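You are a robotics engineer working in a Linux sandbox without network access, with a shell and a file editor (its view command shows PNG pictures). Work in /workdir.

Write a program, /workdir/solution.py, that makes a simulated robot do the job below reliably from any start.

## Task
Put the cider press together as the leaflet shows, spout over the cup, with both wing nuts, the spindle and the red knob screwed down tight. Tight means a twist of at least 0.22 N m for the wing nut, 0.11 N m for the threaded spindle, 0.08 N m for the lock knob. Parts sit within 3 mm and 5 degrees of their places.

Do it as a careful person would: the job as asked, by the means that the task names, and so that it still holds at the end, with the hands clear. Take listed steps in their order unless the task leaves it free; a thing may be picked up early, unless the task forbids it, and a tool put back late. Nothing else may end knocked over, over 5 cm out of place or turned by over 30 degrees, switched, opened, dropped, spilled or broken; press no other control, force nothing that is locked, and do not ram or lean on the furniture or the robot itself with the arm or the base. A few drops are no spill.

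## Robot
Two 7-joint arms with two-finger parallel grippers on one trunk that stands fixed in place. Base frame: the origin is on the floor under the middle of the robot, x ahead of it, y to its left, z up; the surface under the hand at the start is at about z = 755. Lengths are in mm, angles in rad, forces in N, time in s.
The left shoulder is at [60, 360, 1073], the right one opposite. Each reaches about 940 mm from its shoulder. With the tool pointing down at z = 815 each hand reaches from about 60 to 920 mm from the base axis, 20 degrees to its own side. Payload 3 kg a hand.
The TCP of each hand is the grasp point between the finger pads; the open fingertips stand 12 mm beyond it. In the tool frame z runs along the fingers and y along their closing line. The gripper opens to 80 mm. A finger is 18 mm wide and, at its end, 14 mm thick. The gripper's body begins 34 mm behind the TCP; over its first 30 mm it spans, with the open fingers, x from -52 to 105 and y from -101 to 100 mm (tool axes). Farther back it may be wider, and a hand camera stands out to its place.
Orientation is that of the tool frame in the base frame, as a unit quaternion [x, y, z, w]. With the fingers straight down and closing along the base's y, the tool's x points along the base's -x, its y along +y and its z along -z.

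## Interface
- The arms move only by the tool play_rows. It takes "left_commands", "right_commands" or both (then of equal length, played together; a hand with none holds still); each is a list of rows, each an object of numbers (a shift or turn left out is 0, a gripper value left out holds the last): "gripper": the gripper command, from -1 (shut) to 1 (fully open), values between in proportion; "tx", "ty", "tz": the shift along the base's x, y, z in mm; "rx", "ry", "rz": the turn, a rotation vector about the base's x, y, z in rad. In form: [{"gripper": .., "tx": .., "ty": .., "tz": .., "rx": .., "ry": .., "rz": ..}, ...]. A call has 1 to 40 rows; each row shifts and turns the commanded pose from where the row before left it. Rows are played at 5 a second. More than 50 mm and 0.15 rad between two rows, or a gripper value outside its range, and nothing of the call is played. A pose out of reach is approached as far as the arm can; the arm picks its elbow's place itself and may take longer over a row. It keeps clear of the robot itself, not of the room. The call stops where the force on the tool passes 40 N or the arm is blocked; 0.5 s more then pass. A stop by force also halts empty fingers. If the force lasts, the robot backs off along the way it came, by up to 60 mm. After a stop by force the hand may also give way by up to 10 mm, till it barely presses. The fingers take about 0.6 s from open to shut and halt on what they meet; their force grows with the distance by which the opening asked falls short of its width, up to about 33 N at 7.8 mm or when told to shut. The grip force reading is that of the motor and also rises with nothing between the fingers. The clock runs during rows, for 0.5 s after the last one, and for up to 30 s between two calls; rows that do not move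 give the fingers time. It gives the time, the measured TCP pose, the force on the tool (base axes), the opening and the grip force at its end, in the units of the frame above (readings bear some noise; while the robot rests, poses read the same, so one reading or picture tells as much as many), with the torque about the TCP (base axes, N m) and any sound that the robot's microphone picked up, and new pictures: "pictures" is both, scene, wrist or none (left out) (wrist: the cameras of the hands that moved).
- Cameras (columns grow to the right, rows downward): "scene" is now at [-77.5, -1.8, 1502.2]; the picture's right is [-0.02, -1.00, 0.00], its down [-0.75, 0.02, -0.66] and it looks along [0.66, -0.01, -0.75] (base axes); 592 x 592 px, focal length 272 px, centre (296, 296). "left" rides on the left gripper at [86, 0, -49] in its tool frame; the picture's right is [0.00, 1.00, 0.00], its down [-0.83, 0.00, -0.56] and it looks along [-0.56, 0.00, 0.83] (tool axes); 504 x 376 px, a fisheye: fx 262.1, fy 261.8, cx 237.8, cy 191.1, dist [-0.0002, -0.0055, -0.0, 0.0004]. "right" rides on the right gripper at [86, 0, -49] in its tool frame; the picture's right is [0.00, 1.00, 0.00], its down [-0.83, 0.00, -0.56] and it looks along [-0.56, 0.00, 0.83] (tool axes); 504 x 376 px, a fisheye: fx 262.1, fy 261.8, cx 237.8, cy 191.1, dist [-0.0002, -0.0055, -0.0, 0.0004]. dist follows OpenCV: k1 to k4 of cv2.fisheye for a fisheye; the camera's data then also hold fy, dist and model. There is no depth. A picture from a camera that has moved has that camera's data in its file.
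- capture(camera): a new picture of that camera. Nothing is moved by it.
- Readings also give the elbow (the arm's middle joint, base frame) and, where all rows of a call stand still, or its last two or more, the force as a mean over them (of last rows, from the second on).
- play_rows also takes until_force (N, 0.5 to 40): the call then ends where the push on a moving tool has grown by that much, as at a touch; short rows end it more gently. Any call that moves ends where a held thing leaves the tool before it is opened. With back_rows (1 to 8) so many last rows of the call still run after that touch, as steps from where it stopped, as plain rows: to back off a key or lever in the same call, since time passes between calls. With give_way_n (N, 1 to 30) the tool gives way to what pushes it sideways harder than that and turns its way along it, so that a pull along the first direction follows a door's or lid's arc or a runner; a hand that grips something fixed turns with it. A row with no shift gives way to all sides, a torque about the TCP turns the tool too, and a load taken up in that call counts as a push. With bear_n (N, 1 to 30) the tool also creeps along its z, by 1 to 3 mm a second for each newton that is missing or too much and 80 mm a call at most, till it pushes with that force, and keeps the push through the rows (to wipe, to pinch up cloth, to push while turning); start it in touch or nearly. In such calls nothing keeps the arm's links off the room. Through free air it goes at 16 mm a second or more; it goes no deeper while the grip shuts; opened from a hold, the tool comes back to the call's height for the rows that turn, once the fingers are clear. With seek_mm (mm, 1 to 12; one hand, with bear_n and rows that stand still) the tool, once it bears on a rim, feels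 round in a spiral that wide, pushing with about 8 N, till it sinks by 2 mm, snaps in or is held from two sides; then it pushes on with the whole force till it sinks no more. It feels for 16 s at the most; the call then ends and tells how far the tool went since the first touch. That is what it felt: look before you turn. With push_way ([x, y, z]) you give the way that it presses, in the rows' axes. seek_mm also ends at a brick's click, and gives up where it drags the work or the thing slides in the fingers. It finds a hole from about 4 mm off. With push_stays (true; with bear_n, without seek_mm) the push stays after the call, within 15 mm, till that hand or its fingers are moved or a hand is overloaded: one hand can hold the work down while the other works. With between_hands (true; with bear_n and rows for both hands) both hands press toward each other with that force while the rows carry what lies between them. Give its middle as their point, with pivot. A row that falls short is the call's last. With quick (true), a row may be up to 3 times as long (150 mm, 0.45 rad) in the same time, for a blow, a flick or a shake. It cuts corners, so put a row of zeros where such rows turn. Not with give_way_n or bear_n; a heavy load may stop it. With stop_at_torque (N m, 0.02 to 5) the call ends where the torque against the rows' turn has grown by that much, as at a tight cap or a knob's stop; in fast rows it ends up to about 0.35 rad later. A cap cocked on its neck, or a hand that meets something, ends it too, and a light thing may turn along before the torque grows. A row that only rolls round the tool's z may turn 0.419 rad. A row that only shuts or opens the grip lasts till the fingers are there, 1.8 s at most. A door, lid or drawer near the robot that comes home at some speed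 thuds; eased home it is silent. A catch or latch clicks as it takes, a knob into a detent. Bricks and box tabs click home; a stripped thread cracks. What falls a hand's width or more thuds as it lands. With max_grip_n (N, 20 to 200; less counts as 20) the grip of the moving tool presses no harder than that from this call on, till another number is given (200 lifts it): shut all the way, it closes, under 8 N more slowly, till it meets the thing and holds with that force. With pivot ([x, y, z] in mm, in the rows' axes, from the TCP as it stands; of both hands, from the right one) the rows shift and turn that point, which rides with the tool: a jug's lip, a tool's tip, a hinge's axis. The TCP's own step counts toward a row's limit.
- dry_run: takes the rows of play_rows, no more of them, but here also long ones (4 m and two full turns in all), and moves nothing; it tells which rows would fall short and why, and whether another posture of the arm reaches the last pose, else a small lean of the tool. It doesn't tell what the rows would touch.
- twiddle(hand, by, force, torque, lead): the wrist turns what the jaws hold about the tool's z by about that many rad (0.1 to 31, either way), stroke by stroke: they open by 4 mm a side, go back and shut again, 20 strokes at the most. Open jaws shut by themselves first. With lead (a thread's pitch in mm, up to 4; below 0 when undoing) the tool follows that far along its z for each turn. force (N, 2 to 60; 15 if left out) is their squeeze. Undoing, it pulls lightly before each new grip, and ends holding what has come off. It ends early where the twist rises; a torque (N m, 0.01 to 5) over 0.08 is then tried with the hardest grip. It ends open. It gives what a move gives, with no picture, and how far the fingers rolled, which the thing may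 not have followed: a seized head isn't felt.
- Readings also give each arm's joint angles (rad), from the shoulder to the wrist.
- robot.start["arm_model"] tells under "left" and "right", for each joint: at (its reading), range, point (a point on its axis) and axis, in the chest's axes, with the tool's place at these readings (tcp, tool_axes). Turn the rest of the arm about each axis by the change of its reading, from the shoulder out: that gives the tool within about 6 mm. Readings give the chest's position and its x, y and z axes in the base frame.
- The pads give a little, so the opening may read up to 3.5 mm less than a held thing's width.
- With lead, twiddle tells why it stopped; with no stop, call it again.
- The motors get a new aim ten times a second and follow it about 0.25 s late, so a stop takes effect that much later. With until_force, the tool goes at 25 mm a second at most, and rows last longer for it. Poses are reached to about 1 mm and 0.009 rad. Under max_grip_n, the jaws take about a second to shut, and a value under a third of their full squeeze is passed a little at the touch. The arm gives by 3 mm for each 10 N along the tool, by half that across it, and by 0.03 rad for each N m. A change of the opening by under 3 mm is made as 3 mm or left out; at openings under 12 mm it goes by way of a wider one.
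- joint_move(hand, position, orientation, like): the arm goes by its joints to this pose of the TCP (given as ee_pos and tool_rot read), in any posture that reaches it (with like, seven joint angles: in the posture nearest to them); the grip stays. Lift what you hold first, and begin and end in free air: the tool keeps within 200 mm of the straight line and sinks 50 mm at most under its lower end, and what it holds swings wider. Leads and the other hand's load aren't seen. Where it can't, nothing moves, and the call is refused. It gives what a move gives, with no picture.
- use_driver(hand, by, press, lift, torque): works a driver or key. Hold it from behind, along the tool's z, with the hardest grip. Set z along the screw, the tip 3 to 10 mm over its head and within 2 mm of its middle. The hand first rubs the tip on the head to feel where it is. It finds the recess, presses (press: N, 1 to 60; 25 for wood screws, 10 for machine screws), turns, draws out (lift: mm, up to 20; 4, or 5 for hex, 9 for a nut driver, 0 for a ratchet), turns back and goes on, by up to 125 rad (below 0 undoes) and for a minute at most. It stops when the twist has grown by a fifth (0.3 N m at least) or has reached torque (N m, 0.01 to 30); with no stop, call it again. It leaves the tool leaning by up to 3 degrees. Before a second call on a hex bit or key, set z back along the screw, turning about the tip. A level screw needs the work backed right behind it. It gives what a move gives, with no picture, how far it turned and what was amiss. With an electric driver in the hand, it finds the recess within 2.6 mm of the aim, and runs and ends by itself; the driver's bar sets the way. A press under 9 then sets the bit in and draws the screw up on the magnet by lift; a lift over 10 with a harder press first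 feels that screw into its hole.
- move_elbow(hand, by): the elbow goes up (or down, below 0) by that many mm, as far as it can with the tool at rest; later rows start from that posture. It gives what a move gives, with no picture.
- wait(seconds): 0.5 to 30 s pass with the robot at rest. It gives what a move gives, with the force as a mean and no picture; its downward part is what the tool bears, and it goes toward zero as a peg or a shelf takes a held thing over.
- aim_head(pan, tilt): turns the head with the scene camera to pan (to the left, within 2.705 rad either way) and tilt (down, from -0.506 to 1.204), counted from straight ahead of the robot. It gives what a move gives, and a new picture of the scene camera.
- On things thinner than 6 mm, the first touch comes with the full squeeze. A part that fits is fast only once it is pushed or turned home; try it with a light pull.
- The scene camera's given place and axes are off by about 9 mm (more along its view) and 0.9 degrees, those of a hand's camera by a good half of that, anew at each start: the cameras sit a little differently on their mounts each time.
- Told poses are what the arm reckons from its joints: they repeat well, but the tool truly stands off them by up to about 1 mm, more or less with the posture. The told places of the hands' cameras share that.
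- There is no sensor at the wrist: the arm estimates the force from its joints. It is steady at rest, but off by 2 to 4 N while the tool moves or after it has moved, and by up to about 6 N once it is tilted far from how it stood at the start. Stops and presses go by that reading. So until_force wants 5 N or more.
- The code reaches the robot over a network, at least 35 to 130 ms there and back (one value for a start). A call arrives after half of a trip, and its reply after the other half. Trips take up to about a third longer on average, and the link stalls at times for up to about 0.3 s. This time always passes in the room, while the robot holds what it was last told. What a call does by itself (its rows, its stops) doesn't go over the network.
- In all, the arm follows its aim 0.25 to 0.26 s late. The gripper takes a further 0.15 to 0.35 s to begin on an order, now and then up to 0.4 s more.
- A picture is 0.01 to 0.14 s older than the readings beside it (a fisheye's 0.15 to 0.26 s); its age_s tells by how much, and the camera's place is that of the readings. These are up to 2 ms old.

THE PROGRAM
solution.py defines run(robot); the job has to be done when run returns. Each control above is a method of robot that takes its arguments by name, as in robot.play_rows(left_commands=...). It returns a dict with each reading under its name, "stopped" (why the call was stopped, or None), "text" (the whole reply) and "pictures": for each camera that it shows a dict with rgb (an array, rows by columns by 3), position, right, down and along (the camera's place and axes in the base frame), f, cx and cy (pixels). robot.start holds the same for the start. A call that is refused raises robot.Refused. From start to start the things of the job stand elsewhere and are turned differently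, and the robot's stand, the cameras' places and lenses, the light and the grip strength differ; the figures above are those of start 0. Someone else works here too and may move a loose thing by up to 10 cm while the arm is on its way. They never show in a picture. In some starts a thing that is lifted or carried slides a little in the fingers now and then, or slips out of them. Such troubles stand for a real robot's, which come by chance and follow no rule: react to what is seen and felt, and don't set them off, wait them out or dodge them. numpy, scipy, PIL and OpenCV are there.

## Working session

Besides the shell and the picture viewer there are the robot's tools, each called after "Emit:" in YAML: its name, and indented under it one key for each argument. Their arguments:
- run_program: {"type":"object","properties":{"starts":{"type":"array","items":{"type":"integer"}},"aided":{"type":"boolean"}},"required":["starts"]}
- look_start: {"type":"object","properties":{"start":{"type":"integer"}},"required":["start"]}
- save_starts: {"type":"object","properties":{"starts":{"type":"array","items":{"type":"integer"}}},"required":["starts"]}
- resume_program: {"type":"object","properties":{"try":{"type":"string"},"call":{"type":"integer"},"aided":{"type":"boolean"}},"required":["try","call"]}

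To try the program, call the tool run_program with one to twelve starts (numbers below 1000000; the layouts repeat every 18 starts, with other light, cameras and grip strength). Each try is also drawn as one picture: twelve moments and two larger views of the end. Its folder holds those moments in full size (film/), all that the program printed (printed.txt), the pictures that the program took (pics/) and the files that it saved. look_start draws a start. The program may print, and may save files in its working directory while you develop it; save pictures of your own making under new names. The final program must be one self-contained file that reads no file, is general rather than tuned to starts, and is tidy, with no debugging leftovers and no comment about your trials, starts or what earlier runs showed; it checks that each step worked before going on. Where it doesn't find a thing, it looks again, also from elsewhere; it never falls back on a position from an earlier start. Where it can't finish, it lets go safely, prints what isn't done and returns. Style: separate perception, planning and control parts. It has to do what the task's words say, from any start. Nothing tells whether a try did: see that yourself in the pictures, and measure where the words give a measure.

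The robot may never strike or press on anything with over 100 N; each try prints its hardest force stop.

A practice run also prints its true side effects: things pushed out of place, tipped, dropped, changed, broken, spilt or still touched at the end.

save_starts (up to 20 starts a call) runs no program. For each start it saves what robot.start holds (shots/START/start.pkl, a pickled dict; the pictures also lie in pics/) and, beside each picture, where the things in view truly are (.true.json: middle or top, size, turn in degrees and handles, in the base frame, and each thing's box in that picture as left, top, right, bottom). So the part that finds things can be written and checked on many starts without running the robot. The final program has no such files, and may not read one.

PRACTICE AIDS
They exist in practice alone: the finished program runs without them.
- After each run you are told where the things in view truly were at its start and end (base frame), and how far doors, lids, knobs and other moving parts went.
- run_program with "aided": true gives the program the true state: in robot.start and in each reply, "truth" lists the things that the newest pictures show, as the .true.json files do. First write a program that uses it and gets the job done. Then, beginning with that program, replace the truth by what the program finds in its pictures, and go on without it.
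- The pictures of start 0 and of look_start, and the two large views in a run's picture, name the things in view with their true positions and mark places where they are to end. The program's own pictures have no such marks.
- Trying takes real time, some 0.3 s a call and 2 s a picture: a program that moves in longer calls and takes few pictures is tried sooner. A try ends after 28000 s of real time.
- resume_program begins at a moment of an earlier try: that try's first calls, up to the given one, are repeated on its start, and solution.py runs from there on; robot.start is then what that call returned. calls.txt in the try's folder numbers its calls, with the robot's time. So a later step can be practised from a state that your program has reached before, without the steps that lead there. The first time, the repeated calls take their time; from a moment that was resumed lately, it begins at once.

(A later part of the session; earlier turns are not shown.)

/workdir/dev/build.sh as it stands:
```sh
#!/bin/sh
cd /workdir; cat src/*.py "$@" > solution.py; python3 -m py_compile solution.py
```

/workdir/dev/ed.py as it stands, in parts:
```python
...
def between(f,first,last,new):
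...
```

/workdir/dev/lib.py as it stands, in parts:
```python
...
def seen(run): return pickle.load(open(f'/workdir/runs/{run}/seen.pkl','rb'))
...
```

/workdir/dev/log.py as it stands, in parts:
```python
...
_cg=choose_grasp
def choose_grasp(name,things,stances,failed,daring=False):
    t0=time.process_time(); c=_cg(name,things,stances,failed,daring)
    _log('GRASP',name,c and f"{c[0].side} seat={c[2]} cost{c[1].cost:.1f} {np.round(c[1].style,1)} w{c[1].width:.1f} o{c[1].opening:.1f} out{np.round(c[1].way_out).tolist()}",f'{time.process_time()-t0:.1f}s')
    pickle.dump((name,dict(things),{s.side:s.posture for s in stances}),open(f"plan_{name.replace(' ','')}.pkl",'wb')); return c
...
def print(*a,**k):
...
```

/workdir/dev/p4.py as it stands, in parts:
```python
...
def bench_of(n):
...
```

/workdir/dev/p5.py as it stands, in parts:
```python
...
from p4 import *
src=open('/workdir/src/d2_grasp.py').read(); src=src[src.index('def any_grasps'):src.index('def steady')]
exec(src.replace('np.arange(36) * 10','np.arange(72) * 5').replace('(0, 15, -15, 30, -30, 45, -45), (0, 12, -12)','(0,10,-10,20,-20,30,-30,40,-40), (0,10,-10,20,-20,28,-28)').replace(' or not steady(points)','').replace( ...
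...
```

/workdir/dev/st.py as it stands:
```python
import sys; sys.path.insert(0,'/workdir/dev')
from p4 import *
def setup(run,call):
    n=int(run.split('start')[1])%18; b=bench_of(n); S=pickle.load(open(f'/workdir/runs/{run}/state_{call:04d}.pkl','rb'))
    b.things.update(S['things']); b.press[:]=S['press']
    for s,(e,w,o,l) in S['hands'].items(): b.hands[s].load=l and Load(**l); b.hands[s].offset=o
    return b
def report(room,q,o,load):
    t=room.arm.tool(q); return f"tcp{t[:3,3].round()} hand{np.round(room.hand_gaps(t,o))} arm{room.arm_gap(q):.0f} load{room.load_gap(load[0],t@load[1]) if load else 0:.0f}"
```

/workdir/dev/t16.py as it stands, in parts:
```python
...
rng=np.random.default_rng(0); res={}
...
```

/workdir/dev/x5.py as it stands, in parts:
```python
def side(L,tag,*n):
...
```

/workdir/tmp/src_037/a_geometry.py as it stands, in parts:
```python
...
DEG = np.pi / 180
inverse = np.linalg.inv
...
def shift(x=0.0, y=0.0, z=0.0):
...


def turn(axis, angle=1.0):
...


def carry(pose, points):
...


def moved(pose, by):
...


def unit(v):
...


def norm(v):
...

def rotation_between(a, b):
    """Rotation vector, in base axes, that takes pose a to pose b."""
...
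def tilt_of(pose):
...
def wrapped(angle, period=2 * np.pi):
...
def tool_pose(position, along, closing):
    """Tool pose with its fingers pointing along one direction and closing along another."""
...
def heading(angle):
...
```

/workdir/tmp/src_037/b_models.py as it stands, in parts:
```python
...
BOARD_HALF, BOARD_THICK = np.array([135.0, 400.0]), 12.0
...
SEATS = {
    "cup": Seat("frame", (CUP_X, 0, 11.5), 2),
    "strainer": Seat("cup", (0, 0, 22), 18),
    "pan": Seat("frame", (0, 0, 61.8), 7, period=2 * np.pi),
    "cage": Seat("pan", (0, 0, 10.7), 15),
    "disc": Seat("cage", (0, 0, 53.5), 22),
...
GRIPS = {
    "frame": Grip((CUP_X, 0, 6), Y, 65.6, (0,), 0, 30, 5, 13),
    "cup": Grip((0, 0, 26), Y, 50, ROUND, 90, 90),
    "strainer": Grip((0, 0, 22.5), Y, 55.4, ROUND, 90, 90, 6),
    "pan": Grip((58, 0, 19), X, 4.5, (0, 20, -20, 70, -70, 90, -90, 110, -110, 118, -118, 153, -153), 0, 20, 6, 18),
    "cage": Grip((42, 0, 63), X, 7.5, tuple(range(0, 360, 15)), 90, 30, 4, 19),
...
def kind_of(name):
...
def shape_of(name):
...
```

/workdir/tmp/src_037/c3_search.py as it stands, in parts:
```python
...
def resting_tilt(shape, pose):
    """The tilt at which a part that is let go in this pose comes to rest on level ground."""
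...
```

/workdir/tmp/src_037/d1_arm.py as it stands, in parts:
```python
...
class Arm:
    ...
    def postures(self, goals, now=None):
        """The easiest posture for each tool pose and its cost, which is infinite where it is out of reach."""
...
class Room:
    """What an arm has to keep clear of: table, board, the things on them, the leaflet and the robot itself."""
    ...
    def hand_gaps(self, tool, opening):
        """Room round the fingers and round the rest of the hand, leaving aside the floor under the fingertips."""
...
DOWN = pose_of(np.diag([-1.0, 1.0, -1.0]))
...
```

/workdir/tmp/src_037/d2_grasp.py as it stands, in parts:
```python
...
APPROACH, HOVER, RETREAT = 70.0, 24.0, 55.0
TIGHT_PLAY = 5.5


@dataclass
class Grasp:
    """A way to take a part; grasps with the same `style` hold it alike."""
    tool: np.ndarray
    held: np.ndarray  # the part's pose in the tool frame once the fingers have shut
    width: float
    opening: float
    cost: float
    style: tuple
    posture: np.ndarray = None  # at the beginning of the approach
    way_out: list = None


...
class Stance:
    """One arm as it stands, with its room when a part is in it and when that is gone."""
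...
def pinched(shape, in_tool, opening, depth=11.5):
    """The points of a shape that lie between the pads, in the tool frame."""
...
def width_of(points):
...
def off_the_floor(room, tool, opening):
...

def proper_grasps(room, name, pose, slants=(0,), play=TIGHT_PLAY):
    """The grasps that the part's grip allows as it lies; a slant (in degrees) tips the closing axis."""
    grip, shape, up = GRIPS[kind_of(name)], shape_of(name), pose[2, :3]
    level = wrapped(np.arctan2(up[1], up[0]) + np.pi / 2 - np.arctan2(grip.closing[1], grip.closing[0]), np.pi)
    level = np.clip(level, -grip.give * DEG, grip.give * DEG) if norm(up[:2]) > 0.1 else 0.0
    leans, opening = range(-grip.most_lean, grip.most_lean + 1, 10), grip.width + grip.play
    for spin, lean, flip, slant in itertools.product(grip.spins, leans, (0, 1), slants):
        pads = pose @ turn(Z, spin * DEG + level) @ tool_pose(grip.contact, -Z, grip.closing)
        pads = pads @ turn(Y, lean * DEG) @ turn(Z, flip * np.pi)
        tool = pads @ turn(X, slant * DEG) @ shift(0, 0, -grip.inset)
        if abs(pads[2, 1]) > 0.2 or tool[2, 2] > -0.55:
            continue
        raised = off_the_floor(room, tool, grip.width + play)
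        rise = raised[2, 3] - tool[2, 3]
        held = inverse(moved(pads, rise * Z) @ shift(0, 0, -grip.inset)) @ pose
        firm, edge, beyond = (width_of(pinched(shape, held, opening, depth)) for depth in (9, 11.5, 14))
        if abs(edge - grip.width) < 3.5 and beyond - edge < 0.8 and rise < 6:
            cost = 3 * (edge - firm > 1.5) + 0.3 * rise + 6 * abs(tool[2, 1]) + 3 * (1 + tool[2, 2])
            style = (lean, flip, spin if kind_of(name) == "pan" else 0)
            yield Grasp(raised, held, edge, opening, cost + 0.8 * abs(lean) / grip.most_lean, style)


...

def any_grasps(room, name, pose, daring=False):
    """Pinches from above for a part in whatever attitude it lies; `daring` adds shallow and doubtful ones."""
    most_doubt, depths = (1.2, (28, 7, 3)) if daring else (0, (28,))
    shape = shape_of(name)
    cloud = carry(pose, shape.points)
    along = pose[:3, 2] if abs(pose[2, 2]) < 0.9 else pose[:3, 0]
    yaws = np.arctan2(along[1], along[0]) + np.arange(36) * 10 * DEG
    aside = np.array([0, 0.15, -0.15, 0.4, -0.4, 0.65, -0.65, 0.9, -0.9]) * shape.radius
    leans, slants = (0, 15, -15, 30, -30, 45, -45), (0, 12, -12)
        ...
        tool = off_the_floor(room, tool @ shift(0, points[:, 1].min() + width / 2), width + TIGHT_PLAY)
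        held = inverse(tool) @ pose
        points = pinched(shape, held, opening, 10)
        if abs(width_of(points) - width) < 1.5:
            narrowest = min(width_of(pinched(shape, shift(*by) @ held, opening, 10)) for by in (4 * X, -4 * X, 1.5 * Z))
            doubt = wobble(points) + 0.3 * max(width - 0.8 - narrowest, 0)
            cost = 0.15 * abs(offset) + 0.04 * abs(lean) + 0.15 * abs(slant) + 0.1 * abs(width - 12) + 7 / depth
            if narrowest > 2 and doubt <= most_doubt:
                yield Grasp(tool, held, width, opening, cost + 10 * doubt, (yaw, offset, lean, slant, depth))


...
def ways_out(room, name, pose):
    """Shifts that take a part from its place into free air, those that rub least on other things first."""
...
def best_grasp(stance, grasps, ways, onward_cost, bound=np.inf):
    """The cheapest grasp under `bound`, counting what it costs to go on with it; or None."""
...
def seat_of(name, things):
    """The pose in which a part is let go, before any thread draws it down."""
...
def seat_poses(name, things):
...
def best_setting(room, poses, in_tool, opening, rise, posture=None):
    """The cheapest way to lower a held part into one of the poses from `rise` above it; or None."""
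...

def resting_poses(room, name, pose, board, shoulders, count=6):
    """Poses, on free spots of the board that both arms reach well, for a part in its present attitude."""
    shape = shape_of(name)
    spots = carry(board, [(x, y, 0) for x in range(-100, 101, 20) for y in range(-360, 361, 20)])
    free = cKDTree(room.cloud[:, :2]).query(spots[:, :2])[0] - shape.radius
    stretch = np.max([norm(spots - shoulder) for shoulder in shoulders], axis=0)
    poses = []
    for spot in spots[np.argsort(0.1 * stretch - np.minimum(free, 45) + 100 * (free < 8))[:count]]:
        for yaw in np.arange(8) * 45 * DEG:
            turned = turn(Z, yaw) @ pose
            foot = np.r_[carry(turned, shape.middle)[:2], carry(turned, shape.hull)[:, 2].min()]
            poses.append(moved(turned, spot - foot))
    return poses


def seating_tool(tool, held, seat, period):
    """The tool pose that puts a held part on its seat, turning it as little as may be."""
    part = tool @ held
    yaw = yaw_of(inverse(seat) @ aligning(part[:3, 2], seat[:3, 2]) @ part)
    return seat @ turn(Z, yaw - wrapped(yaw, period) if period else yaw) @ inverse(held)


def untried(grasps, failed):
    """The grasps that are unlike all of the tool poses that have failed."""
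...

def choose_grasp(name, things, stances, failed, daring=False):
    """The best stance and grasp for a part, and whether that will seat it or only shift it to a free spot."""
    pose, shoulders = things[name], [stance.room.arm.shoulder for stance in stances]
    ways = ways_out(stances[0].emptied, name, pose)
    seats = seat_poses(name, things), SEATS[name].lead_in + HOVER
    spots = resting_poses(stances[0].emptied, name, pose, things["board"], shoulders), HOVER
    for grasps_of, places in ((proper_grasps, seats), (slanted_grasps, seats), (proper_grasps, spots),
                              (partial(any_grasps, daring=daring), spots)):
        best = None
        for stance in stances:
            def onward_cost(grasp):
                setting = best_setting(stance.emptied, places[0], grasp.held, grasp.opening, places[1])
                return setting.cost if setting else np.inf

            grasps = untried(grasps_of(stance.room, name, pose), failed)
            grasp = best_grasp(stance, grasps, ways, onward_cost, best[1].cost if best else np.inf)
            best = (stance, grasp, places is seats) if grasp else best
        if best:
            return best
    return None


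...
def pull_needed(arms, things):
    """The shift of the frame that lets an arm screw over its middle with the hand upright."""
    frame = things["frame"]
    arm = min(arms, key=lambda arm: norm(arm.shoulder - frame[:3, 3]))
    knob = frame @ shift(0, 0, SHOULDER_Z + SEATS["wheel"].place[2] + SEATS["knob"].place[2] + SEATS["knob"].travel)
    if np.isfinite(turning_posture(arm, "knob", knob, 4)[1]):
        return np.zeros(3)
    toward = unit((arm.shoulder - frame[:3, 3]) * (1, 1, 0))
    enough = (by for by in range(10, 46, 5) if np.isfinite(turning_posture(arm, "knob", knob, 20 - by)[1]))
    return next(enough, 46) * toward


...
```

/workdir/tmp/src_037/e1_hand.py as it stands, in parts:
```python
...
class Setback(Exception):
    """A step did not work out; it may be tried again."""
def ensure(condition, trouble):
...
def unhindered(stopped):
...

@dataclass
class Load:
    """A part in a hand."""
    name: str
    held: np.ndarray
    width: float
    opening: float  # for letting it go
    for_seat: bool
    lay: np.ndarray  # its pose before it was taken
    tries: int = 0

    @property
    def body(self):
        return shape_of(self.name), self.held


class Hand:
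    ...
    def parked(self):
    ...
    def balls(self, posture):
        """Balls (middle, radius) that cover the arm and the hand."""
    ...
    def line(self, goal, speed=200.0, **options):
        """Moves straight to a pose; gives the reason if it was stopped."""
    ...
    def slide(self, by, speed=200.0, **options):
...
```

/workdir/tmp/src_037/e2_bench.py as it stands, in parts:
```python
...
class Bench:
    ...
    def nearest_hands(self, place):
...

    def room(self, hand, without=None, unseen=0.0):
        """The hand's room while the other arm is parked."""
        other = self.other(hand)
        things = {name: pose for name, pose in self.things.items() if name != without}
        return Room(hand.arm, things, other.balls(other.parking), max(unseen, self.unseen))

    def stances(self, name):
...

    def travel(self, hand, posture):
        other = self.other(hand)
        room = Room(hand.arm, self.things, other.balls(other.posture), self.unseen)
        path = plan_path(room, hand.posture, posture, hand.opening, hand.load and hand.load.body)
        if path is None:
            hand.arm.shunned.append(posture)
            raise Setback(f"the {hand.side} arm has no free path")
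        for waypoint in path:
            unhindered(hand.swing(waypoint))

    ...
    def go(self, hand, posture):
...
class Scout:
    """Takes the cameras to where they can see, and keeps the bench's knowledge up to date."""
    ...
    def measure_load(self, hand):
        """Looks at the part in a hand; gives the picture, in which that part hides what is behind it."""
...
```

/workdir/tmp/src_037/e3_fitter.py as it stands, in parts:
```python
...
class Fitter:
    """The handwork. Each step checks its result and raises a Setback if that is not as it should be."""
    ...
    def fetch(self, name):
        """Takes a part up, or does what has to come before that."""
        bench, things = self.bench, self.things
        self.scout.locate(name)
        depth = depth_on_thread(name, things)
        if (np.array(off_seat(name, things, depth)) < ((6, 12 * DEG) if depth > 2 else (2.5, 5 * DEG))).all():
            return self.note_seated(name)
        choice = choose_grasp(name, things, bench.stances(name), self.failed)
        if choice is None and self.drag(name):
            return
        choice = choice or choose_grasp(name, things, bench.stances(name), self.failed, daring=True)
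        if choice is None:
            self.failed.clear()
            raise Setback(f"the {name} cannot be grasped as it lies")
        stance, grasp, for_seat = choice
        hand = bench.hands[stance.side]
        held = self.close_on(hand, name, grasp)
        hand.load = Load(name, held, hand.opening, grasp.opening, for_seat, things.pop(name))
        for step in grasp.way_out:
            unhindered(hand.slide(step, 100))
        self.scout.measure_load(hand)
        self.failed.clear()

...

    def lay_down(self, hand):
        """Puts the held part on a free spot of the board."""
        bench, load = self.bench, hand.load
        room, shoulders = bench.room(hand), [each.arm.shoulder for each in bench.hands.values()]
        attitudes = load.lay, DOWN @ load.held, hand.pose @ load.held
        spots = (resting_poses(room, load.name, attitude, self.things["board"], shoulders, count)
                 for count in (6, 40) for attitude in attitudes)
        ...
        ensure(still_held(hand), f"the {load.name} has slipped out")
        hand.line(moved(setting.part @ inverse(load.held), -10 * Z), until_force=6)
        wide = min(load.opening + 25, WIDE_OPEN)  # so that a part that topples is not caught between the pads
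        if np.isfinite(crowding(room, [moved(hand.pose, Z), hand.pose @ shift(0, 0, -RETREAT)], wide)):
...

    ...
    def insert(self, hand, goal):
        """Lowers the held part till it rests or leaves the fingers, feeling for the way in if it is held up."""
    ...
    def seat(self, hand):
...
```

```bash
cd /workdir; sed -n 52,110p src/d1_arm.py; grep -n "== fetch knob" runs/037_start27/log.txt | head -2; ls runs/037_start27/state_08*; cat > tmp/k1.py <<'E'
import sys; sys.path.insert(0,'/workdir/dev')
from st import *
import glob
b=setup('037_start27',int(sys.argv[1])); T=b.things
E_=pickle.load(open('runs/037_start27/seen.pkl','rb')); T['knob']=E_[217]['pose']
print(T['knob'][:3,3], (inverse(T['board'])@T['knob'])[:3,3])
st=stances(b,'knob')[0]; room=st.room; arm=room.arm
rows=[]
for yaw,lean,slant,dx,dz in itertools.product(range(0,360,15),range(-50,51,10),(0,10,-10,20,-20),(0,4,-4,7,-7),(0,3,6)):
    tool=T['knob']@shift(0,0,19.5+dz)@turn(Z,yaw*DEG)@DOWN@turn(Y,lean*DEG)@turn(X,slant*DEG)@shift(dx,0,-4)
    f,h=room.hand_gaps(tool,35.5)
    if f>1 and h>2: rows.append((yaw,lean,slant,dx,dz,f,h,tool))
print(len(rows))
q,c=arm.postures([r[-1] for r in rows]); q2,c2=arm.postures([r[-1]@shift(0,0,-70) for r in rows]); q3,c3=arm.postures([r[-1]@shift(0,0,-40) for r in rows])
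k=[i for i in range(len(rows)) if np.isfinite(c[i])]
print(len(k))
for i in sorted(k,key=lambda i:abs(rows[i][2])/10+abs(rows[i][3])/3+rows[i][4]/3-min(rows[i][6],5))[:25]: print(np.round(rows[i][:7],1),round(c[i],1),round(c2[i],1),round(c3[i],1),rows[i][-1][:3,2].round(2))
E
```

```text
        points, axes, tool = self.joints(q)
        shoulder, upper, elbow, wrist, last = (points[..., k, :] for k in (1, 2, 3, 5, 6))
        pin = axes[..., 5, :]
        along = unit(wrist - elbow)
        forearm = axes[..., 4, :] * np.sign((axes[..., 4, :] * along).sum(-1, keepdims=True))
        return np.stack([shoulder, (2 * shoulder + upper) / 3, (shoulder + 2 * upper) / 3, upper, elbow,
                         wrist - 330 * forearm, wrist - 230 * forearm, wrist - 115 * forearm, wrist,
                         wrist + 65 * pin, wrist - 65 * pin, last, last - 40 * tool[..., :3, 2]], -2)

    def strain(self, q):
        """How awkward a posture is: near a joint's limit or far from the easy one."""
        limits = np.exp((self.low - q) / 0.2) + np.exp((q - self.high) / 0.2)
        return (self.PULL * (q - self.EASY) ** 2 + limits).sum(-1)

    def solve(self, goals, seeds, ease=1.0, rounds=45):
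        """Postures that reach the tool poses, from these seeds, and whether each does."""
        q = np.array(seeds, float)
        for k in range(rounds):
            points, axes, tool = self.joints(q)
            miss = np.c_[(goals[:, :3, 3] - tool[:, :3, 3]) / 300,
                         Rotation.from_matrix(goals[:, :3, :3] @ tool[:, :3, :3].transpose(0, 2, 1)).as_rotvec()]
            slopes = np.concatenate([np.cross(axes, tool[:, None, :3, 3] - points) / 300, axes], -1)
            low, high = np.exp((self.low - q) / 0.2), np.exp((q - self.high) / 0.2)
            relax = -ease * (k < rounds - 6) * (2 * self.PULL * (q - self.EASY) + (high - low) / 0.2)
            give = 1 / (1 + 12 * (low + high))
            relax *= 0.6 * give
            weighed = slopes * give[..., None]
            lack = miss - np.einsum("nj,njk->nk", relax, slopes)
            pull = np.linalg.solve(slopes.transpose(0, 2, 1) @ weighed + 2e-4 * np.eye(6), lack[..., None])
            step = relax + (weighed @ pull)[..., 0]
            q = np.clip(q + step / np.maximum(1, abs(step).max(1, keepdims=True) / 0.4), self.low, self.high)
        return q, norm(miss) < 0.003

    def effort(self, first, last):
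        """About how many seconds a move between postures takes."""
        way = norm(self.tool(first)[..., :3, 3] - self.tool(last)[..., :3, 3])
        return way / 200 + norm((last - first) * (1, 1, 1, 1, 1, 1, 0.6))

    def postures(self, goals, now=None):
        """The easiest posture for each tool pose and its cost, which is infinite where it is out of reach."""
        goals = np.asarray(goals).reshape(-1, 4, 4)
        best, strains = np.tile(self.EASY, (len(goals), 1)), np.full(len(goals), np.inf)
        near = np.flatnonzero(norm(goals[:, :3, 3] - 207 * goals[:, :3, 2] - self.shoulder) < 805)
        if len(near):
            seeds = self.EASY + [(0, 0, 0, 0, bend, 0, roll) for bend, roll in
                                 ((0, -1.6), (0, 1.6), (1.3, -1.4), (1.3, 1.4), (-1.3, -1.4), (-1.3, 1.4))]
            q, reached = self.solve(np.repeat(goals[near], len(seeds), 0), np.tile(seeds, (len(near), 1)))
            strain = self.strain(q) + (0 if now is None else 0.4 * self.effort(now, q))
            strain += sum(30 * (abs(q - posture).max(1) < 0.3) for posture in self.shunned)
            strain = np.where(reached, strain, np.inf).reshape(len(near), -1)
            pick = strain.argmin(1)
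            best[near], strains[near] = q.reshape(len(near), -1, 7)[np.arange(len(near)), pick], strain.min(1)
        return best, strains

    def follow(self, q, goal):
        """The posture that a straight move from q to the tool pose ends in, or None."""
        found, reached = self.solve(goal[None], [q], ease=0, rounds=15)
        return found[0] if reached[0] and abs(found[0] - q).max() < 1.3 else None

952:1324.2 == fetch knob (call 890)
976:1388.2 == fetch knob (call 916)
runs/037_start27/state_0852.pkl
runs/037_start27/state_0872.pkl
runs/037_start27/state_0890.pkl
```

```bash
cd /workdir; sh dev/build.sh; head -12 dev/lib.py; time python3 tmp/k1.py 890
```

```text
import glob,pickle,sys,time,json,os
for _f in sorted(glob.glob('/workdir/src/*.py')):
    exec(compile(open(_f).read(),_f,'exec'))
np.set_printoptions(precision=2,suppress=True,linewidth=200)
def snaps(run):
    return [pickle.load(open(f,'rb')) for f in sorted(glob.glob(glob.glob(f'/workdir/runs/{run}*')[0]+'/snap_*.pkl'))]
def ortho(pic,plane,w,h,s,grid=10):
    "plane: pose; image x = plane x, image up = plane y"
    xs=(np.arange(int(w*s))+.5)/s-w/2; ys=h/2-(np.arange(int(h*s))+.5)/s
    P=np.stack(list(np.meshgrid(xs,ys))+[np.zeros((len(ys),len(xs)))],-1)
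    uv=pic.project(carry(plane,P)).astype(np.float32)
    im=cv2.remap(pic.rgb,uv[...,0],uv[...,1],cv2.INTER_CUBIC)[...,::-1].copy()
[ 821.32 -199.58  767.16] [  56.37 -179.64    0.  ]
1445
30
[165.  -10.   10.    4.    0.    1.8   4.9] 1.2 inf 1.2 [-0.12  0.21 -0.97]
[345.   10.  -10.   -4.    0.    1.8   4.9] 1.1 inf 1.1 [-0.12  0.21 -0.97]
[150.  -20.   20.    4.    0.    1.1   7.3] 0.8 0.7 0.7 [-0.1   0.46 -0.88]
[330.   20.  -20.   -4.    0.    1.1   7.3] 0.7 0.6 0.6 [-0.1   0.46 -0.88]
[165.  -10.   20.    4.    0.    1.4   4.9] 0.6 0.5 0.5 [-0.06  0.37 -0.93]
[345.   10.  -20.   -4.    0.    1.4   4.9] 0.5 0.4 0.4 [-0.06  0.37 -0.93]
[165.  -10.   10.    4.    3.    1.3   4.4] 1.2 inf 1.2 [-0.12  0.21 -0.97]
[345.   10.  -10.   -4.    3.    1.3   4.4] 1.1 inf 1.1 [-0.12  0.21 -0.97]
[150.  -20.   20.    7.    0.    1.5   7.3] 0.9 0.8 0.8 [-0.1   0.46 -0.88]
[165.  -10.   20.    7.    0.    1.4   5.8] 0.7 0.6 0.6 [-0.06  0.37 -0.93]
[330.   20.  -20.   -7.    0.    1.5  10.2] 0.8 0.7 0.7 [-0.1   0.46 -0.88]
[345.   10.  -20.   -7.    0.    1.4   7.9] 0.6 0.4 0.5 [-0.06  0.37 -0.93]
[  0.    0.  -10.   -7.    0.    1.8   4. ] 0.4 0.3 0.3 [ 0.    0.17 -0.98]
[180.    0.   10.    7.    0.    1.8   4. ] 0.6 0.4 0.5 [ 0.    0.17 -0.98]
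[150.  -10.   10.    7.    0.    1.8   3.5] 0.6 0.5 0.5 [-0.06  0.24 -0.97]
[330.   10.  -10.   -7.    0.    1.8   3.5] 0.6 0.5 0.5 [-0.06  0.24 -0.97]
[  0.    0.  -10.   -7.    3.    1.3   4. ] 0.4 0.3 0.3 [ 0.    0.17 -0.98]
[  0.    0.  -20.   -7.    0.    1.4   4. ] 0.3 0.2 0.3 [ 0.01  0.34 -0.94]
[180.    0.   10.    7.    3.    1.3   4. ] 0.6 0.4 0.5 [ 0.    0.17 -0.98]
[165.  -10.   10.    4.    6.    1.1   3.9] 1.1 inf 1.2 [-0.12  0.21 -0.97]
[345.   10.  -10.   -4.    6.    1.1   3.9] 1.1 inf 1.1 [-0.12  0.21 -0.97]
[330.   10.  -20.   -7.    0.    1.4   3.5] 0.3 0.2 0.3 [ 0.04  0.38 -0.93]
[180.    0.   20.    7.    0.    1.4   3.3] 0.6 0.5 0.5 [ 0.01  0.34 -0.94]
[  0.    0.  -10.   -7.    6.    1.3   4. ] 0.4 0.3 0.3 [ 0.    0.17 -0.98]
[180.    0.   10.    7.    6.    1.3   4. ] 0.5 0.4 0.5 [ 0.    0.17 -0.98]
real	0m16.277s
user	0m16.181s
sys	0m0.114s
```

```bash
cd /workdir; cat > tmp/k2.py <<'E'
import sys; sys.path.insert(0,'/workdir/dev')
from st import *
b=setup('037_start20',276); T=b.things
E_=pickle.load(open('runs/037_start20/seen.pkl','rb')); T['beam']=E_[98]['pose']
name='beam'; pose=T[name]
for st in stances(b,name)[:1]:
    room=st.room; arm=room.arm
    t0=time.time(); G=list(any_grasps(room,name,pose)); print(len(G),time.time()-t0)
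    ways=ways_out(st.emptied,name,pose); print(ways)
    spots=resting_poses(st.emptied,name,pose,T['board'],[h.arm.shoulder for h in b.hands.values()])
    print([ (inverse(T['board'])@p)[:2,3].round() for p in spots[::8]])
    for g in G:
        f,h=room.hand_gaps(g.tool,g.width+5.5); c=arm.postures([g.tool,g.tool@shift(0,0,-70)])[1]
        if f>1 and h>4 or np.isfinite(c).all() and h>-1 and f>1:
            s=best_setting(st.emptied,spots,g.held,g.opening,HOVER)
            print(np.round(g.style,1),round(g.width),g.tool[:3,3].round(),round(f,1),round(h,1),c,s and s.cost)
E
python3 tmp/k2.py
```

```text
174 0.9939322471618652
[[array([ 0.  ,  0.  , 72.98])], [array([-0.1 , -0.02, 72.98]), array([ 0.,  0., 20.])], [array([0., 0., 8.]), array([20.,  0.,  0.]), array([ 0.  ,  0.  , 72.98])], [array([0., 0., 8.]), array([17.32, 10.  ,  0.  ]), array([ 0.  ,  0.  , 72.98])]]
[array([100., 320.]), array([ 80., 360.]), array([100., 300.]), array([100., 340.]), array([100., 360.]), array([100., 280.])]
[ -1.8 111.7  15.    0.   28. ] 39 [ 879. -262.  789.] 1.0 12.4 [inf inf] None
[ -1.8 111.7  45.  -12.   28. ] 40 [ 878. -263.  796.] 1.8 2.2 [0.66 0.42] None
[-1.4 80.6 15.   0.  28. ] 36 [ 875. -224.  789.] 2.7 7.9 [inf inf] None
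[-1.4 80.6 30.   0.  28. ] 36 [ 875. -225.  788.] 2.7 11.1 [inf inf] None
[-1.4 80.6 30.  12.  28. ] 39 [ 875. -225.  788.] 2.8 8.3 [inf inf] None
[ -1.4 111.7   0.    0.   28. ] 36 [ 880. -254.  789.] 2.8 22.9 [inf inf] None
[ -1.4 111.7  15.    0.   28. ] 36 [ 880. -255.  788.] 2.7 23.8 [inf inf] None
[ -1.4 111.7  30.    0.   28. ] 36 [ 880. -256.  788.] 2.8 17.9 [inf inf] None
[ -1.4 111.7  45.    0.   28. ] 36 [ 880. -257.  787.] 2.7 7.5 [inf inf] None
[   1.4 -111.7  -15.     0.    28. ] 39 [ 879. -262.  789.] 1.0 12.4 [inf inf] None
[  1.7 -80.6 -15.    0.   28. ] 36 [ 875. -224.  789.] 2.7 7.9 [inf inf] None
[   1.7 -111.7    0.     0.    28. ] 36 [ 880. -254.  789.] 2.8 22.9 [inf inf] None
[   1.7 -111.7  -15.     0.    28. ] 36 [ 880. -255.  788.] 2.7 23.8 [inf inf] None
```

```bash
cd /workdir; head -22 src/a_geometry.py; cat > tmp/e1.py <<'E'
import sys; sys.path.insert(0,'dev'); from ed import *
F='d2_grasp.py'
sub(F,'''    style: tuple
    posture: np.ndarray = None  # at the beginning of the approach
''','''    style: tuple
    lay: np.ndarray  # the part's attitude for laying it down again
    posture: np.ndarray = None  # at the beginning of the approach
''')
between(F,'def proper_grasps(','def any_grasps(','''def proper_grasps(room, name, pose, slants=(0,), asides=(0,), play=TIGHT_PLAY):
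    """The grasps that the part's grip allows as it lies, tipped by slants (degrees) and off centre by asides (mm)."""
    grip, shape, up = GRIPS[kind_of(name)], shape_of(name), pose[2, :3]
    level = wrapped(np.arctan2(up[1], up[0]) + np.pi / 2 - np.arctan2(grip.closing[1], grip.closing[0]), np.pi)
    level = np.clip(level, -grip.give * DEG, grip.give * DEG) if norm(up[:2]) > 0.1 else 0.0
    leans, opening = range(-grip.most_lean, grip.most_lean + 1, 10), grip.width + grip.play
    for spin, lean, flip, slant, aside in itertools.product(grip.spins, leans, (0, 1), slants, asides):
        pads = pose @ turn(Z, spin * DEG + level) @ tool_pose(grip.contact, -Z, grip.closing)
        pads = pads @ turn(Y, lean * DEG) @ turn(Z, flip * np.pi) @ shift(aside)
        tool = pads @ turn(X, slant * DEG) @ shift(0, 0, -grip.inset)
        if abs(pads[2, 1]) > 0.2 or tool[2, 2] > (FLATTEST if pads[2, 3] > room.floor + 42 else FLATTEST - 0.1):
            continue
        raised = off_the_floor(room, tool, grip.width + play)
        rise = raised[2, 3] - tool[2, 3]
        held = inverse(moved(pads, rise * Z) @ shift(0, 0, -grip.inset)) @ pose
        firm, edge, beyond = (width_of(pinched(shape, held, opening, depth)) for depth in (9, 11.5, 14))
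        if abs(edge - grip.width) < 3.5 and beyond - edge < 0.8 and rise < 6:
            cost = 3 * (edge - firm > 1.5) + 0.3 * rise + 6 * abs(tool[2, 1]) + 3 * (1 + tool[2, 2])
            style = (lean, flip, spin if kind_of(name) == "pan" else 0)
            yield Grasp(raised, held, edge, opening, cost + 0.8 * abs(lean) / grip.most_lean, style, pose)


def slanted_grasps(room, name, pose):
    for play in (TIGHT_PLAY, GRIPS[kind_of(name)].play):
        yield from proper_grasps(room, name, pose, (10, -10, 18, -18), play=play)


def off_centre_grasps(room, name, pose):
    return proper_grasps(room, name, pose, (0, 10, -10, 20, -20), (4, -4))


''')
sub(F,'TIGHT_PLAY = 5.5\n','TIGHT_PLAY = 5.5\nFLATTEST = -0.45  # the upward share of the way that the fingers point\n')
sub(F,'cost + 10 * doubt, (yaw, offset, lean, slant, depth))\n','''cost + 10 * doubt, (yaw, offset, lean, slant, depth), pose)


def upset(room, name, pose):
    """Whether a part has to be turned over before it can be taken for its seat."""
    return tilt_of(pose) > 128 * DEG or not any(proper_grasps(room, name, pose))


def righting_grasps(room, name, pose, daring=False):
    """Pinches with which an upset part can be turned about the closing axis, to lie better when it is let go."""
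    shape = shape_of(name)
    for grasp in any_grasps(room, name, pose, daring) if upset(room, name, pose) else ():
        for angle in np.array([90, -90, 105, -105]) * DEG:
            tool = grasp.tool @ turn(Y, angle)
            if tool[2, 2] > FLATTEST:
                continue
            lay = standing_on(shape, tool @ grasp.held, room.floor + BOARD_THICK)
            rest = at_rest(shape, lay)
            fall = (carry(lay, shape.middle) - carry(rest, shape.middle))[2]
            if fall < 55 and (tilt_of(rest) < tilt_of(pose) - 30 * DEG and fall > 0.5 or not upset(room, name, rest)):
                lay = rest if abs(tilt_of(rest) - tilt_of(lay)) < 8 * DEG else lay
                yield replace(grasp, lay=lay, cost=grasp.cost + 0.15 * fall, style=(*grasp.style, angle))


def standing_on(shape, pose, height):
    return moved(pose, (height - carry(pose, shape.hull)[:, 2].min()) * Z)


def at_rest(shape, pose):
    """The pose in which a part comes to lie that is let go on level ground."""
    middle, across = carry(pose, shape.middle), np.cross(Z, unit(pose[:3, 2] * (1, 1, 0) + 1e-6 * X))
    toppled = shift(*middle) @ turn(across, resting_tilt(shape, pose) - tilt_of(pose)) @ shift(*-middle) @ pose
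    return standing_on(shape, toppled, carry(pose, shape.hull)[:, 2].min())
''')
between(F,'def resting_poses(','def seating_tool(','''def resting_poses(room, name, attitude, board, shoulders, count=6):
    """Poses for a part in an attitude on free spots of the board that both arms reach well, in rows by heading."""
    shape, taken = shape_of(name), cKDTree(room.cloud[:, :2])
    spots = carry(board, [(x, y, 0) for x in range(-100, 101, 20) for y in range(-360, 361, 20)])
    stretch = np.max([norm(spots - shoulder) for shoulder in shoulders], axis=0)
    costs, rows = 0.1 * stretch + 60 * (norm(spots - room.arm.shoulder) > 850), []
    for yaw in np.arange(8) * 45 * DEG:
        turned = turn(Z, yaw) @ attitude
        turned = standing_on(shape, moved(turned, -carry(turned, shape.middle)), 0)
        outline = carry(turned, shape.cloud[::len(shape.cloud) // 40])
        free = taken.query((spots[:, None] + outline)[..., :2], distance_upper_bound=56)[0].min(1)
        best = np.argsort(costs - np.minimum(free, 55) + 200 * (free < 10))[:count]
        rows.append([moved(turned, spot) for spot in spots[best]])
    return np.array(rows)


''')
between(F,'def choose_grasp(','@dataclass\nclass Drag','''# Kinds of grasps in the order in which they are tried, each with whether it is to seat the part.
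DIRECT = ((proper_grasps, True),)
USUAL = (*DIRECT, (slanted_grasps, True), (righting_grasps, False), (proper_grasps, False), (any_grasps, False),
         (off_centre_grasps, True), (off_centre_grasps, False))
DARING = ((partial(righting_grasps, daring=True), False), (partial(any_grasps, daring=True), False))


def choose_grasp(name, things, stances, failed, kinds):
    """The best stance and grasp for a part, and whether that will seat it or only shift it to a free spot."""
    pose, shoulders = things[name], [stance.room.arm.shoulder for stance in stances]
    ways, spots = ways_out(stances[0].emptied, name, pose), {}

    def onward_cost(stance, for_seat, grasp):
        if for_seat:
            places, rise = seat_poses(name, things), SEATS[name].lead_in + HOVER
        else:
            key = (stance.side, *grasp.lay[:3, :3].round(2).flat)
            if key not in spots:
                spots[key] = resting_poses(stance.emptied, name, grasp.lay, things["board"], shoulders)
            places, rise = np.concatenate(spots[key]), HOVER
        setting = best_setting(stance.emptied, places, grasp.held, grasp.opening, rise)
        return setting.cost if setting else np.inf

    for grasps_of, for_seat in kinds:
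        best = None
        for stance in stances:
            grasp = best_grasp(stance, untried(grasps_of(stance.room, name, pose), failed), ways,
                               partial(onward_cost, stance, for_seat), best[1].cost if best else np.inf)
            best = (stance, grasp, for_seat) if grasp else best
        if best:
            return best
    return None


''')
sub(F,'''    enough = (by for by''','''    enough = (by for by''')
F='e3_fitter.py'
sub(F,'''bench.stances(name), self.failed)
''','''bench.stances(name), self.failed, USUAL)
''')
sub(F,'self.failed, daring=True)','self.failed, DARING)')
sub(F,'''        hand.load = Load(name, held, hand.opening, grasp.opening, for_seat, things.pop(name))
''','''        hand.load = Load(name, held, hand.opening, grasp.opening, for_seat, grasp.lay)
        del things[name]
''')
between(F,'    def lay_down(self','        hand.line(moved(setting.part','''    def handy(self, name, pose):
        """Whether a part that is let go in this pose could be taken from there to its seat."""
        things = {**self.things, name: at_rest(shape_of(name), pose)}
        return bool(choose_grasp(name, things, self.bench.stances(name, things), [], DIRECT))

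    def resting_place(self, hand):
        """The setting that puts the held part on a free spot, if possible so that it lies handy there."""
        bench, load = self.bench, hand.load
        room, shoulders = bench.room(hand), [each.arm.shoulder for each in bench.hands.values()]
        for count, attitude in itertools.product((6, 40), (load.lay, DOWN @ load.held, hand.pose @ load.held)):
            rows = resting_poses(room, load.name, attitude, self.things["board"], shoulders, count)
            settings = (best_setting(room, poses, load.held, load.opening, HOVER, hand.posture) for poses in rows)
            settings = sorted(filter(None, settings), key=lambda setting: setting.cost)
            if settings:
                handy = (s for s in settings if SEATS[load.name].host in bench.press and self.handy(load.name, s.part))
                return next(handy, settings[0])
        raise Setback(f"there is nowhere to put the {load.name} down")

    def lay_down(self, hand):
        """Puts the held part on a free spot of the board."""
        load, room, setting = hand.load, self.bench.room(hand), self.resting_place(hand)
        self.bench.go(hand, setting.posture)
        self.scout.measure_load(hand)
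        goal = setting.part @ inverse(load.held)
        ensure(norm(rotation_between(hand.pose, goal)) < 12 * DEG, f"the {load.name} does not lie still in the hand")
''')
sub(F,"        hand.line(moved(setting.part @ inverse(load.held), -10 * Z), until_force=6)\n","""        unhindered(hand.line(moved(goal, HOVER * Z), 60))
        hand.slide(-(HOVER + 10) * Z, until_force=6)
""")
F='e2_bench.py'
between(F,'    def room(self','    def travel(','''    def room(self, hand, things=None, unseen=0.0):
        """The hand's room among the things (the known ones, if none are given) while the other arm is parked."""
        other = self.other(hand)
        return Room(hand.arm, things or self.things, other.balls(other.parking), max(unseen, self.unseen))

    def stances(self, name, things=None):
        things = things or self.things
        others = {other: pose for other, pose in things.items() if other != name}
        return [Stance(hand.side, hand.posture, self.room(hand, things), self.room(hand, others))
                for hand in self.nearest_hands(things[name][:3, 3])]

''')
sub('e1_hand.py','lay: np.ndarray  # its pose before it was taken','lay: np.ndarray  # its attitude for laying it down again')
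E
python3 tmp/e1.py; grep -n "\.room(" src/*.py | grep -v "room(hand)"; grep -n "def shift" -A3 src/a_geometry.py
```

```text
"""Puts the cider press together in the leaflet's order.

The file has five parts: geometry, models of the parts, perception, planning and control,
followed by the job itself. Lengths are in mm, angles in rad, poses are 4 x 4 matrices.
"""
import itertools
from contextlib import suppress
from dataclasses import dataclass, field, replace
from functools import partial

import cv2
import numpy as np
from scipy.sparse.csgraph import dijkstra
from scipy.spatial import ConvexHull, cKDTree
from scipy.spatial.transform import Rotation

# ======================================================================================
# Geometry
# ======================================================================================

X, Y, Z = np.eye(3)
DEG = np.pi / 180
src/e2_bench.py:37:        return [Stance(hand.side, hand.posture, self.room(hand, things), self.room(hand, others))
src/e2_bench.py:80:            room = bench.room(hand, unseen=75)
34:def shift(x=0.0, y=0.0, z=0.0):
35-    return pose_of(None, (x, y, z))
36-
37-
```

```bash
cd /workdir; sed -i 's/def choose_grasp(name,things,stances,failed,daring=False):/def choose_grasp(name,things,stances,failed,kinds):\n    if kinds is DIRECT: return _cg(name,things,stances,failed,kinds)/; s/c=_cg(name,things,stances,failed,daring)/c=_cg(name,things,stances,failed,kinds)/' dev/log.py
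cat > dev/p5.py <<'E'
import sys; sys.path.insert(0,'/workdir/dev')
from p4 import *
CASES=[('cup',180),('cup',90),('strainer',180),('pan',180),('cage',90),('disc',180),('disc',133),('beam',180),('beam',-90),('nut 1',180),('nut 1',122),('knob',180),('knob',65),('spindle',180),('spindle',0)]
def chain(n,name,tilt,rng,xy=None):
    b=bench_of(n); T=b.things; T.update(pickle.load(open(f'/workdir/tmp/close{n}.pkl','rb'))[0]); f=Fitter(b,Scout(b))
    T['frame']=moved(T['frame'],pull_needed([h.arm for h in b.hands.values()],T))
    for o in SEATS:
        if o==name: break
        T[o]=seat_of(o,T)@shift(0,0,-SEATS[o].travel); b.press.append(o)
    sh=shape_of(name); T.pop(name,None); room=b.room(b.hands['left'])
    for _ in range(300):
        p=turn(Z,rng.uniform(0,6.28))@(turn(Y,90*DEG) if tilt==-90 else turn(X,tilt*DEG)); p=moved(p,-carry(p,sh.middle))
        p=standing_on(sh,moved(p,carry(T['board'],(rng.uniform(-100,100),rng.uniform(-300,300),0))),T['board'][2,3])
        if room.tree.query(carry(p,sh.cloud))[0].min()>15: break
    T[name]=at_rest(sh,p); line=[f"{n} {name} {tilt} at{(inverse(T['board'])@T[name])[:2,3].round()} t{tilt_of(T[name])/DEG:.0f}"]; t0=time.time()
    for relay in range(4):
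        c=choose_grasp(name,T,b.stances(name),[],USUAL) or choose_grasp(name,T,b.stances(name),[],DARING)
        if c is None: line.append('NONE'); break
        st,g,ok=c; line.append(f"{st.side[0]} {np.round(g.style,1)} w{g.width:.0f} c{g.cost:.0f}"+(' SEAT' if ok else ''))
        if ok: break
        h=b.hands[st.side]; h.load=Load(name,g.held,g.width,g.opening,False,g.lay); T.pop(name)
        try: s=f.resting_place(h)
        except Setback as e: line.append(str(e)); break
        h.load=None; T[name]=at_rest(sh,s.part); line.append(f"-> t{tilt_of(s.part)/DEG:.0f}>{tilt_of(T[name])/DEG:.0f} {(inverse(T['board'])@T[name])[:2,3].round()}")
    print(' | '.join(line),'%.0fs'%(time.time()-t0),flush=True)
if __name__=='__main__':
    n=int(sys.argv[1]); rng=np.random.default_rng(n+int(os.environ.get('SEED',0)))
    for name,tilt in CASES:
        if len(sys.argv)<3 or name.split()[0] in sys.argv[2:]: chain(n,name,tilt,rng)
E
ls tmp/close*.pkl | tr '\n' ' '; export OMP_NUM_THREADS=1 OPENBLAS_NUM_THREADS=1; (timeout 500 python3 dev/p5.py 13 > tmp/p5a.txt 2>&1 &  timeout 500 python3 dev/p5.py 7 > tmp/p5b.txt 2>&1; wait); cat tmp/p5a.txt tmp/p5b.txt | sed 's/  */ /g'
```

```text
tmp/close0.pkl tmp/close1.pkl tmp/close10.pkl tmp/close12.pkl tmp/close13.pkl tmp/close14.pkl tmp/close15.pkl tmp/close16.pkl tmp/close17.pkl tmp/close2.pkl tmp/close4.pkl tmp/close5.pkl tmp/close6.pkl tmp/close7.pkl tmp/close8.pkl 13 cup 180 at[-20. 278.] t179 | l [ 4.6 -4.8 -30. 0. 28. 1.6] w50 c12 | -> t90>90 [-96. 120.] | r [70 0 0] w50 c12 SEAT 22s
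13 cup 90 at[-51. 159.] t90 | l [-70 1 0] w50 c11 SEAT 1s
13 strainer 180 at[-20. 293.] t179 | l [ 6.1 0. 0. 0. 28. ] w55 c8 | -> t179>179 [-100. 160.] | r [ 6.7 0. -30. 0. 28. 1.6] w55 c15 | -> t91>35 [-107. 103.] | l [20 1 0] w55 c6 SEAT 63s
13 pan 180 at[ 5. 297.] t179 | l [ 5.1 67.9 0. 0. 28. ] w29 c22 | -> t179>179 [-98. 106.] | l [ -1.4 -67.9 0. 0. 28. ] w22 c15 | -> t179>179 [-86. 142.] | l [ 0.2 -67.9 0. 0. 28. ] w22 c15 | -> t179>179 [-86. 142.] | l [ 0.2 -67.9 0. 0. 28. ] w22 c15 | -> t179>179 [-86. 142.] 48s
13 cage 90 at[-78. 185.] t90 | r [ 1.6 0. -30. 12. 7. 1.6] w72 c26 | -> t9>0 [-100. 100.] | l [0 1 0] w9 c4 SEAT 44s
13 disc 180 at[-78. 152.] t179 | r [ 0.4 0. -30. 0. 28. 1.6] w74 c17 | -> t91>133 [-112. 105.] | l [-0.4 0. 0. 0. 28. ] w74 c12 | -> t133>133 [-105. 152.] | l [-1.1 0. 0. 0. 28. ] w74 c12 | -> t133>133 [-105. 152.] | l [-1.1 0. 0. 0. 28. ] w74 c12 | -> t133>133 [-105. 152.] 73s
13 disc 133 at[-76. 95.] t133 | l [ 1.7 6.2 45. -12. 28. ] w74 c18 | -> t133>133 [-95. 132.] | r [ 1. -6.2 -30. 12. 28. 1.6] w74 c21 | -> t46>0 [-100. 100.] | l [0 1 0] w26 c4 SEAT 23s
13 beam 180 at[ 26. 223.] t179 | l [ 3.6 18.6 30. 0. 28. -1.6] w36 c16 | -> t90>90 [-95. 174.] | r [30 0 0] w36 c10 SEAT 4s
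13 beam -90 at[ 65. 203.] t90 | l [ -0.1 -111.7 -30. 0. 28. 1.6] w22 c25 | -> t90>90 [-90. 149.] | l [30 0 0] w36 c10 SEAT 4s
13 nut 1 180 at[ 16. 187.] t179 | l [ 0.9 0. 15. 0. 28. ] w16 c5 | -> t179>179 [-100. 160.] | r [ 6.8 0. -30. 0. 28. 1.6] w16 c10 | -> t89>0 [-100. 160.] | l [10 0 0] w41 c4 SEAT 48s
13 nut 1 122 at[-48. 187.] t124 | l [-120 0 0] w41 c6 | -> t124>124 [-94. 166.] | r [-110 1 0] w41 c9 SEAT 2s
13 knob 180 at[-78. 197.] t175 | r [ 0.7 -7.1 -30. 0. 28. 1.6] w30 c12 | -> t90>90 [-115. 101.] | l [-90 1 0] w30 c12 SEAT 22s
13 knob 65 at[-61. -67.] t65 | l [ 3.6 7.1 45. 0. 28. ] w32 c11 | -> t65>65 [-114. 160.] | l [-60 1 0] w30 c5 SEAT 29s
13 spindle 180 at[ -65. -168.] t179 | r [ 1.5 -7.5 -45. 0. 28. 1.6] w11 c9 | -> t83>83 [-134. 156.] | l [80 1 0] w26 c11 SEAT 48s
13 spindle 0 at[ -60. -168.] t0 | r [30 0 0] w26 c6 SEAT 4s
7 cup 180 at[ -40. -133.] t179 | l [ 6.1 0. -30. 0. 28. 1.6] w50 c13 | -> t90>90 [-120. 104.] | l [70 0 0] w50 c12 SEAT 24s
7 cup 90 at[-88. 181.] t90 | l [ 0.5 -12.8 0. 0. 28. ] w50 c10 | -> t90>90 [-109. 118.] | r [-70 1 0] w50 c9 SEAT 13s
7 strainer 180 at[-36. 151.] t179 | r [ -0.1 0. -30. 0. 28. 1.6] w55 c19 | -> t91>35 [-107. 100.] | l [40 0 0] w55 c6 SEAT 18s
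7 pan 180 at[ 72. 220.] t179 | l [ -0. -67.9 0. 0. 28. ] w29 c26 | -> t179>179 [-89. 153.] | l [ -0.5 -67.9 0. 0. 28. ] w22 c15 | -> t179>179 [-77. 107.] | l [ -1.3 -67.9 0. 0. 28. ] w22 c15 | -> t179>179 [-77. 107.] | l [ -1.3 -67.9 0. 0. 28. ] w22 c15 | -> t179>179 [-77. 107.] 50s
7 cage 90 at[ 22. 222.] t90 | l [30 1 0] w10 c13 SEAT 10s
7 disc 180 at[-92. 181.] t179 | r [ 1. 0. -30. 0. 28. 1.6] w74 c17 | -> t91>133 [-111. 107.] | r [ 2.6 0. 15. 0. 28. ] w74 c12 | -> t133>133 [-103. 153.] | r [ 1.4 -6.2 -30. 12. 28. 1.6] w74 c22 | -> t46>0 [-100. 100.] | l [0 1 0] w26 c5 SEAT 58s
7 disc 133 at[ 86. 233.] t133 | l [ 5.9 -6.2 -30. 12. 28. 1.6] w74 c21 | -> t46>0 [-80. 120.] | l [0 1 0] w26 c4 SEAT 14s
7 beam 180 at[-39. 200.] t179 | l [ 3.3 -18.6 30. 0. 28. -1.6] w36 c17 | -> t90>90 [-91. 152.] | l [30 0 0] w36 c11 SEAT 5s
7 beam -90 at[-36. 136.] t90 | l [ 0.8 80.6 30. 0. 28. -1.6] w22 c25 | -> t90>90 [-85. 161.] | r [-30 1 0] w36 c11 SEAT 4s
7 nut 1 180 at[ 45. 166.] t179 | l [ 0.6 0. 30. 0. 28. ] w17 c7 | -> t179>179 [-100. 120.] | r [ 6.1 -3.2 -30. 0. 28. 1.6] w41 c17 | -> t90>90 [-110. 102.] | r [100 0 0] w41 c7 SEAT 37s
7 nut 1 122 at[ 0. 162.] t124 | l [ 0.9 -3.2 30. 0. 28. ] w19 c9 | -> t124>124 [-97. 152.] | l [-110 1 0] w41 c9 SEAT 6s
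7 knob 180 at[ 78. -225.] t175 | r [-1.4 0. 15. 0. 28. ] w31 c7 | -> t175>175 [-99. 140.] | r [ 6.6 0. -30. 0. 28. 1.6] w30 c11 | -> t90>90 [-113. 107.] | l [-80 0 0] w30 c11 SEAT 63s
7 knob 65 at[113. 261.] t65 | l [-50 1 0] w30 c4 SEAT 1s
7 spindle 180 at[-64. 156.] t179 | l [ -1.9 -7.5 -45. 0. 28. 1.6] w11 c9 | -> t83>83 [-145. 119.] | l [-80 1 0] w26 c7 SEAT 52s
7 spindle 0 at[ 52. 296.] t0 | l [0 1 0] w26 c6 SEAT 3s
```

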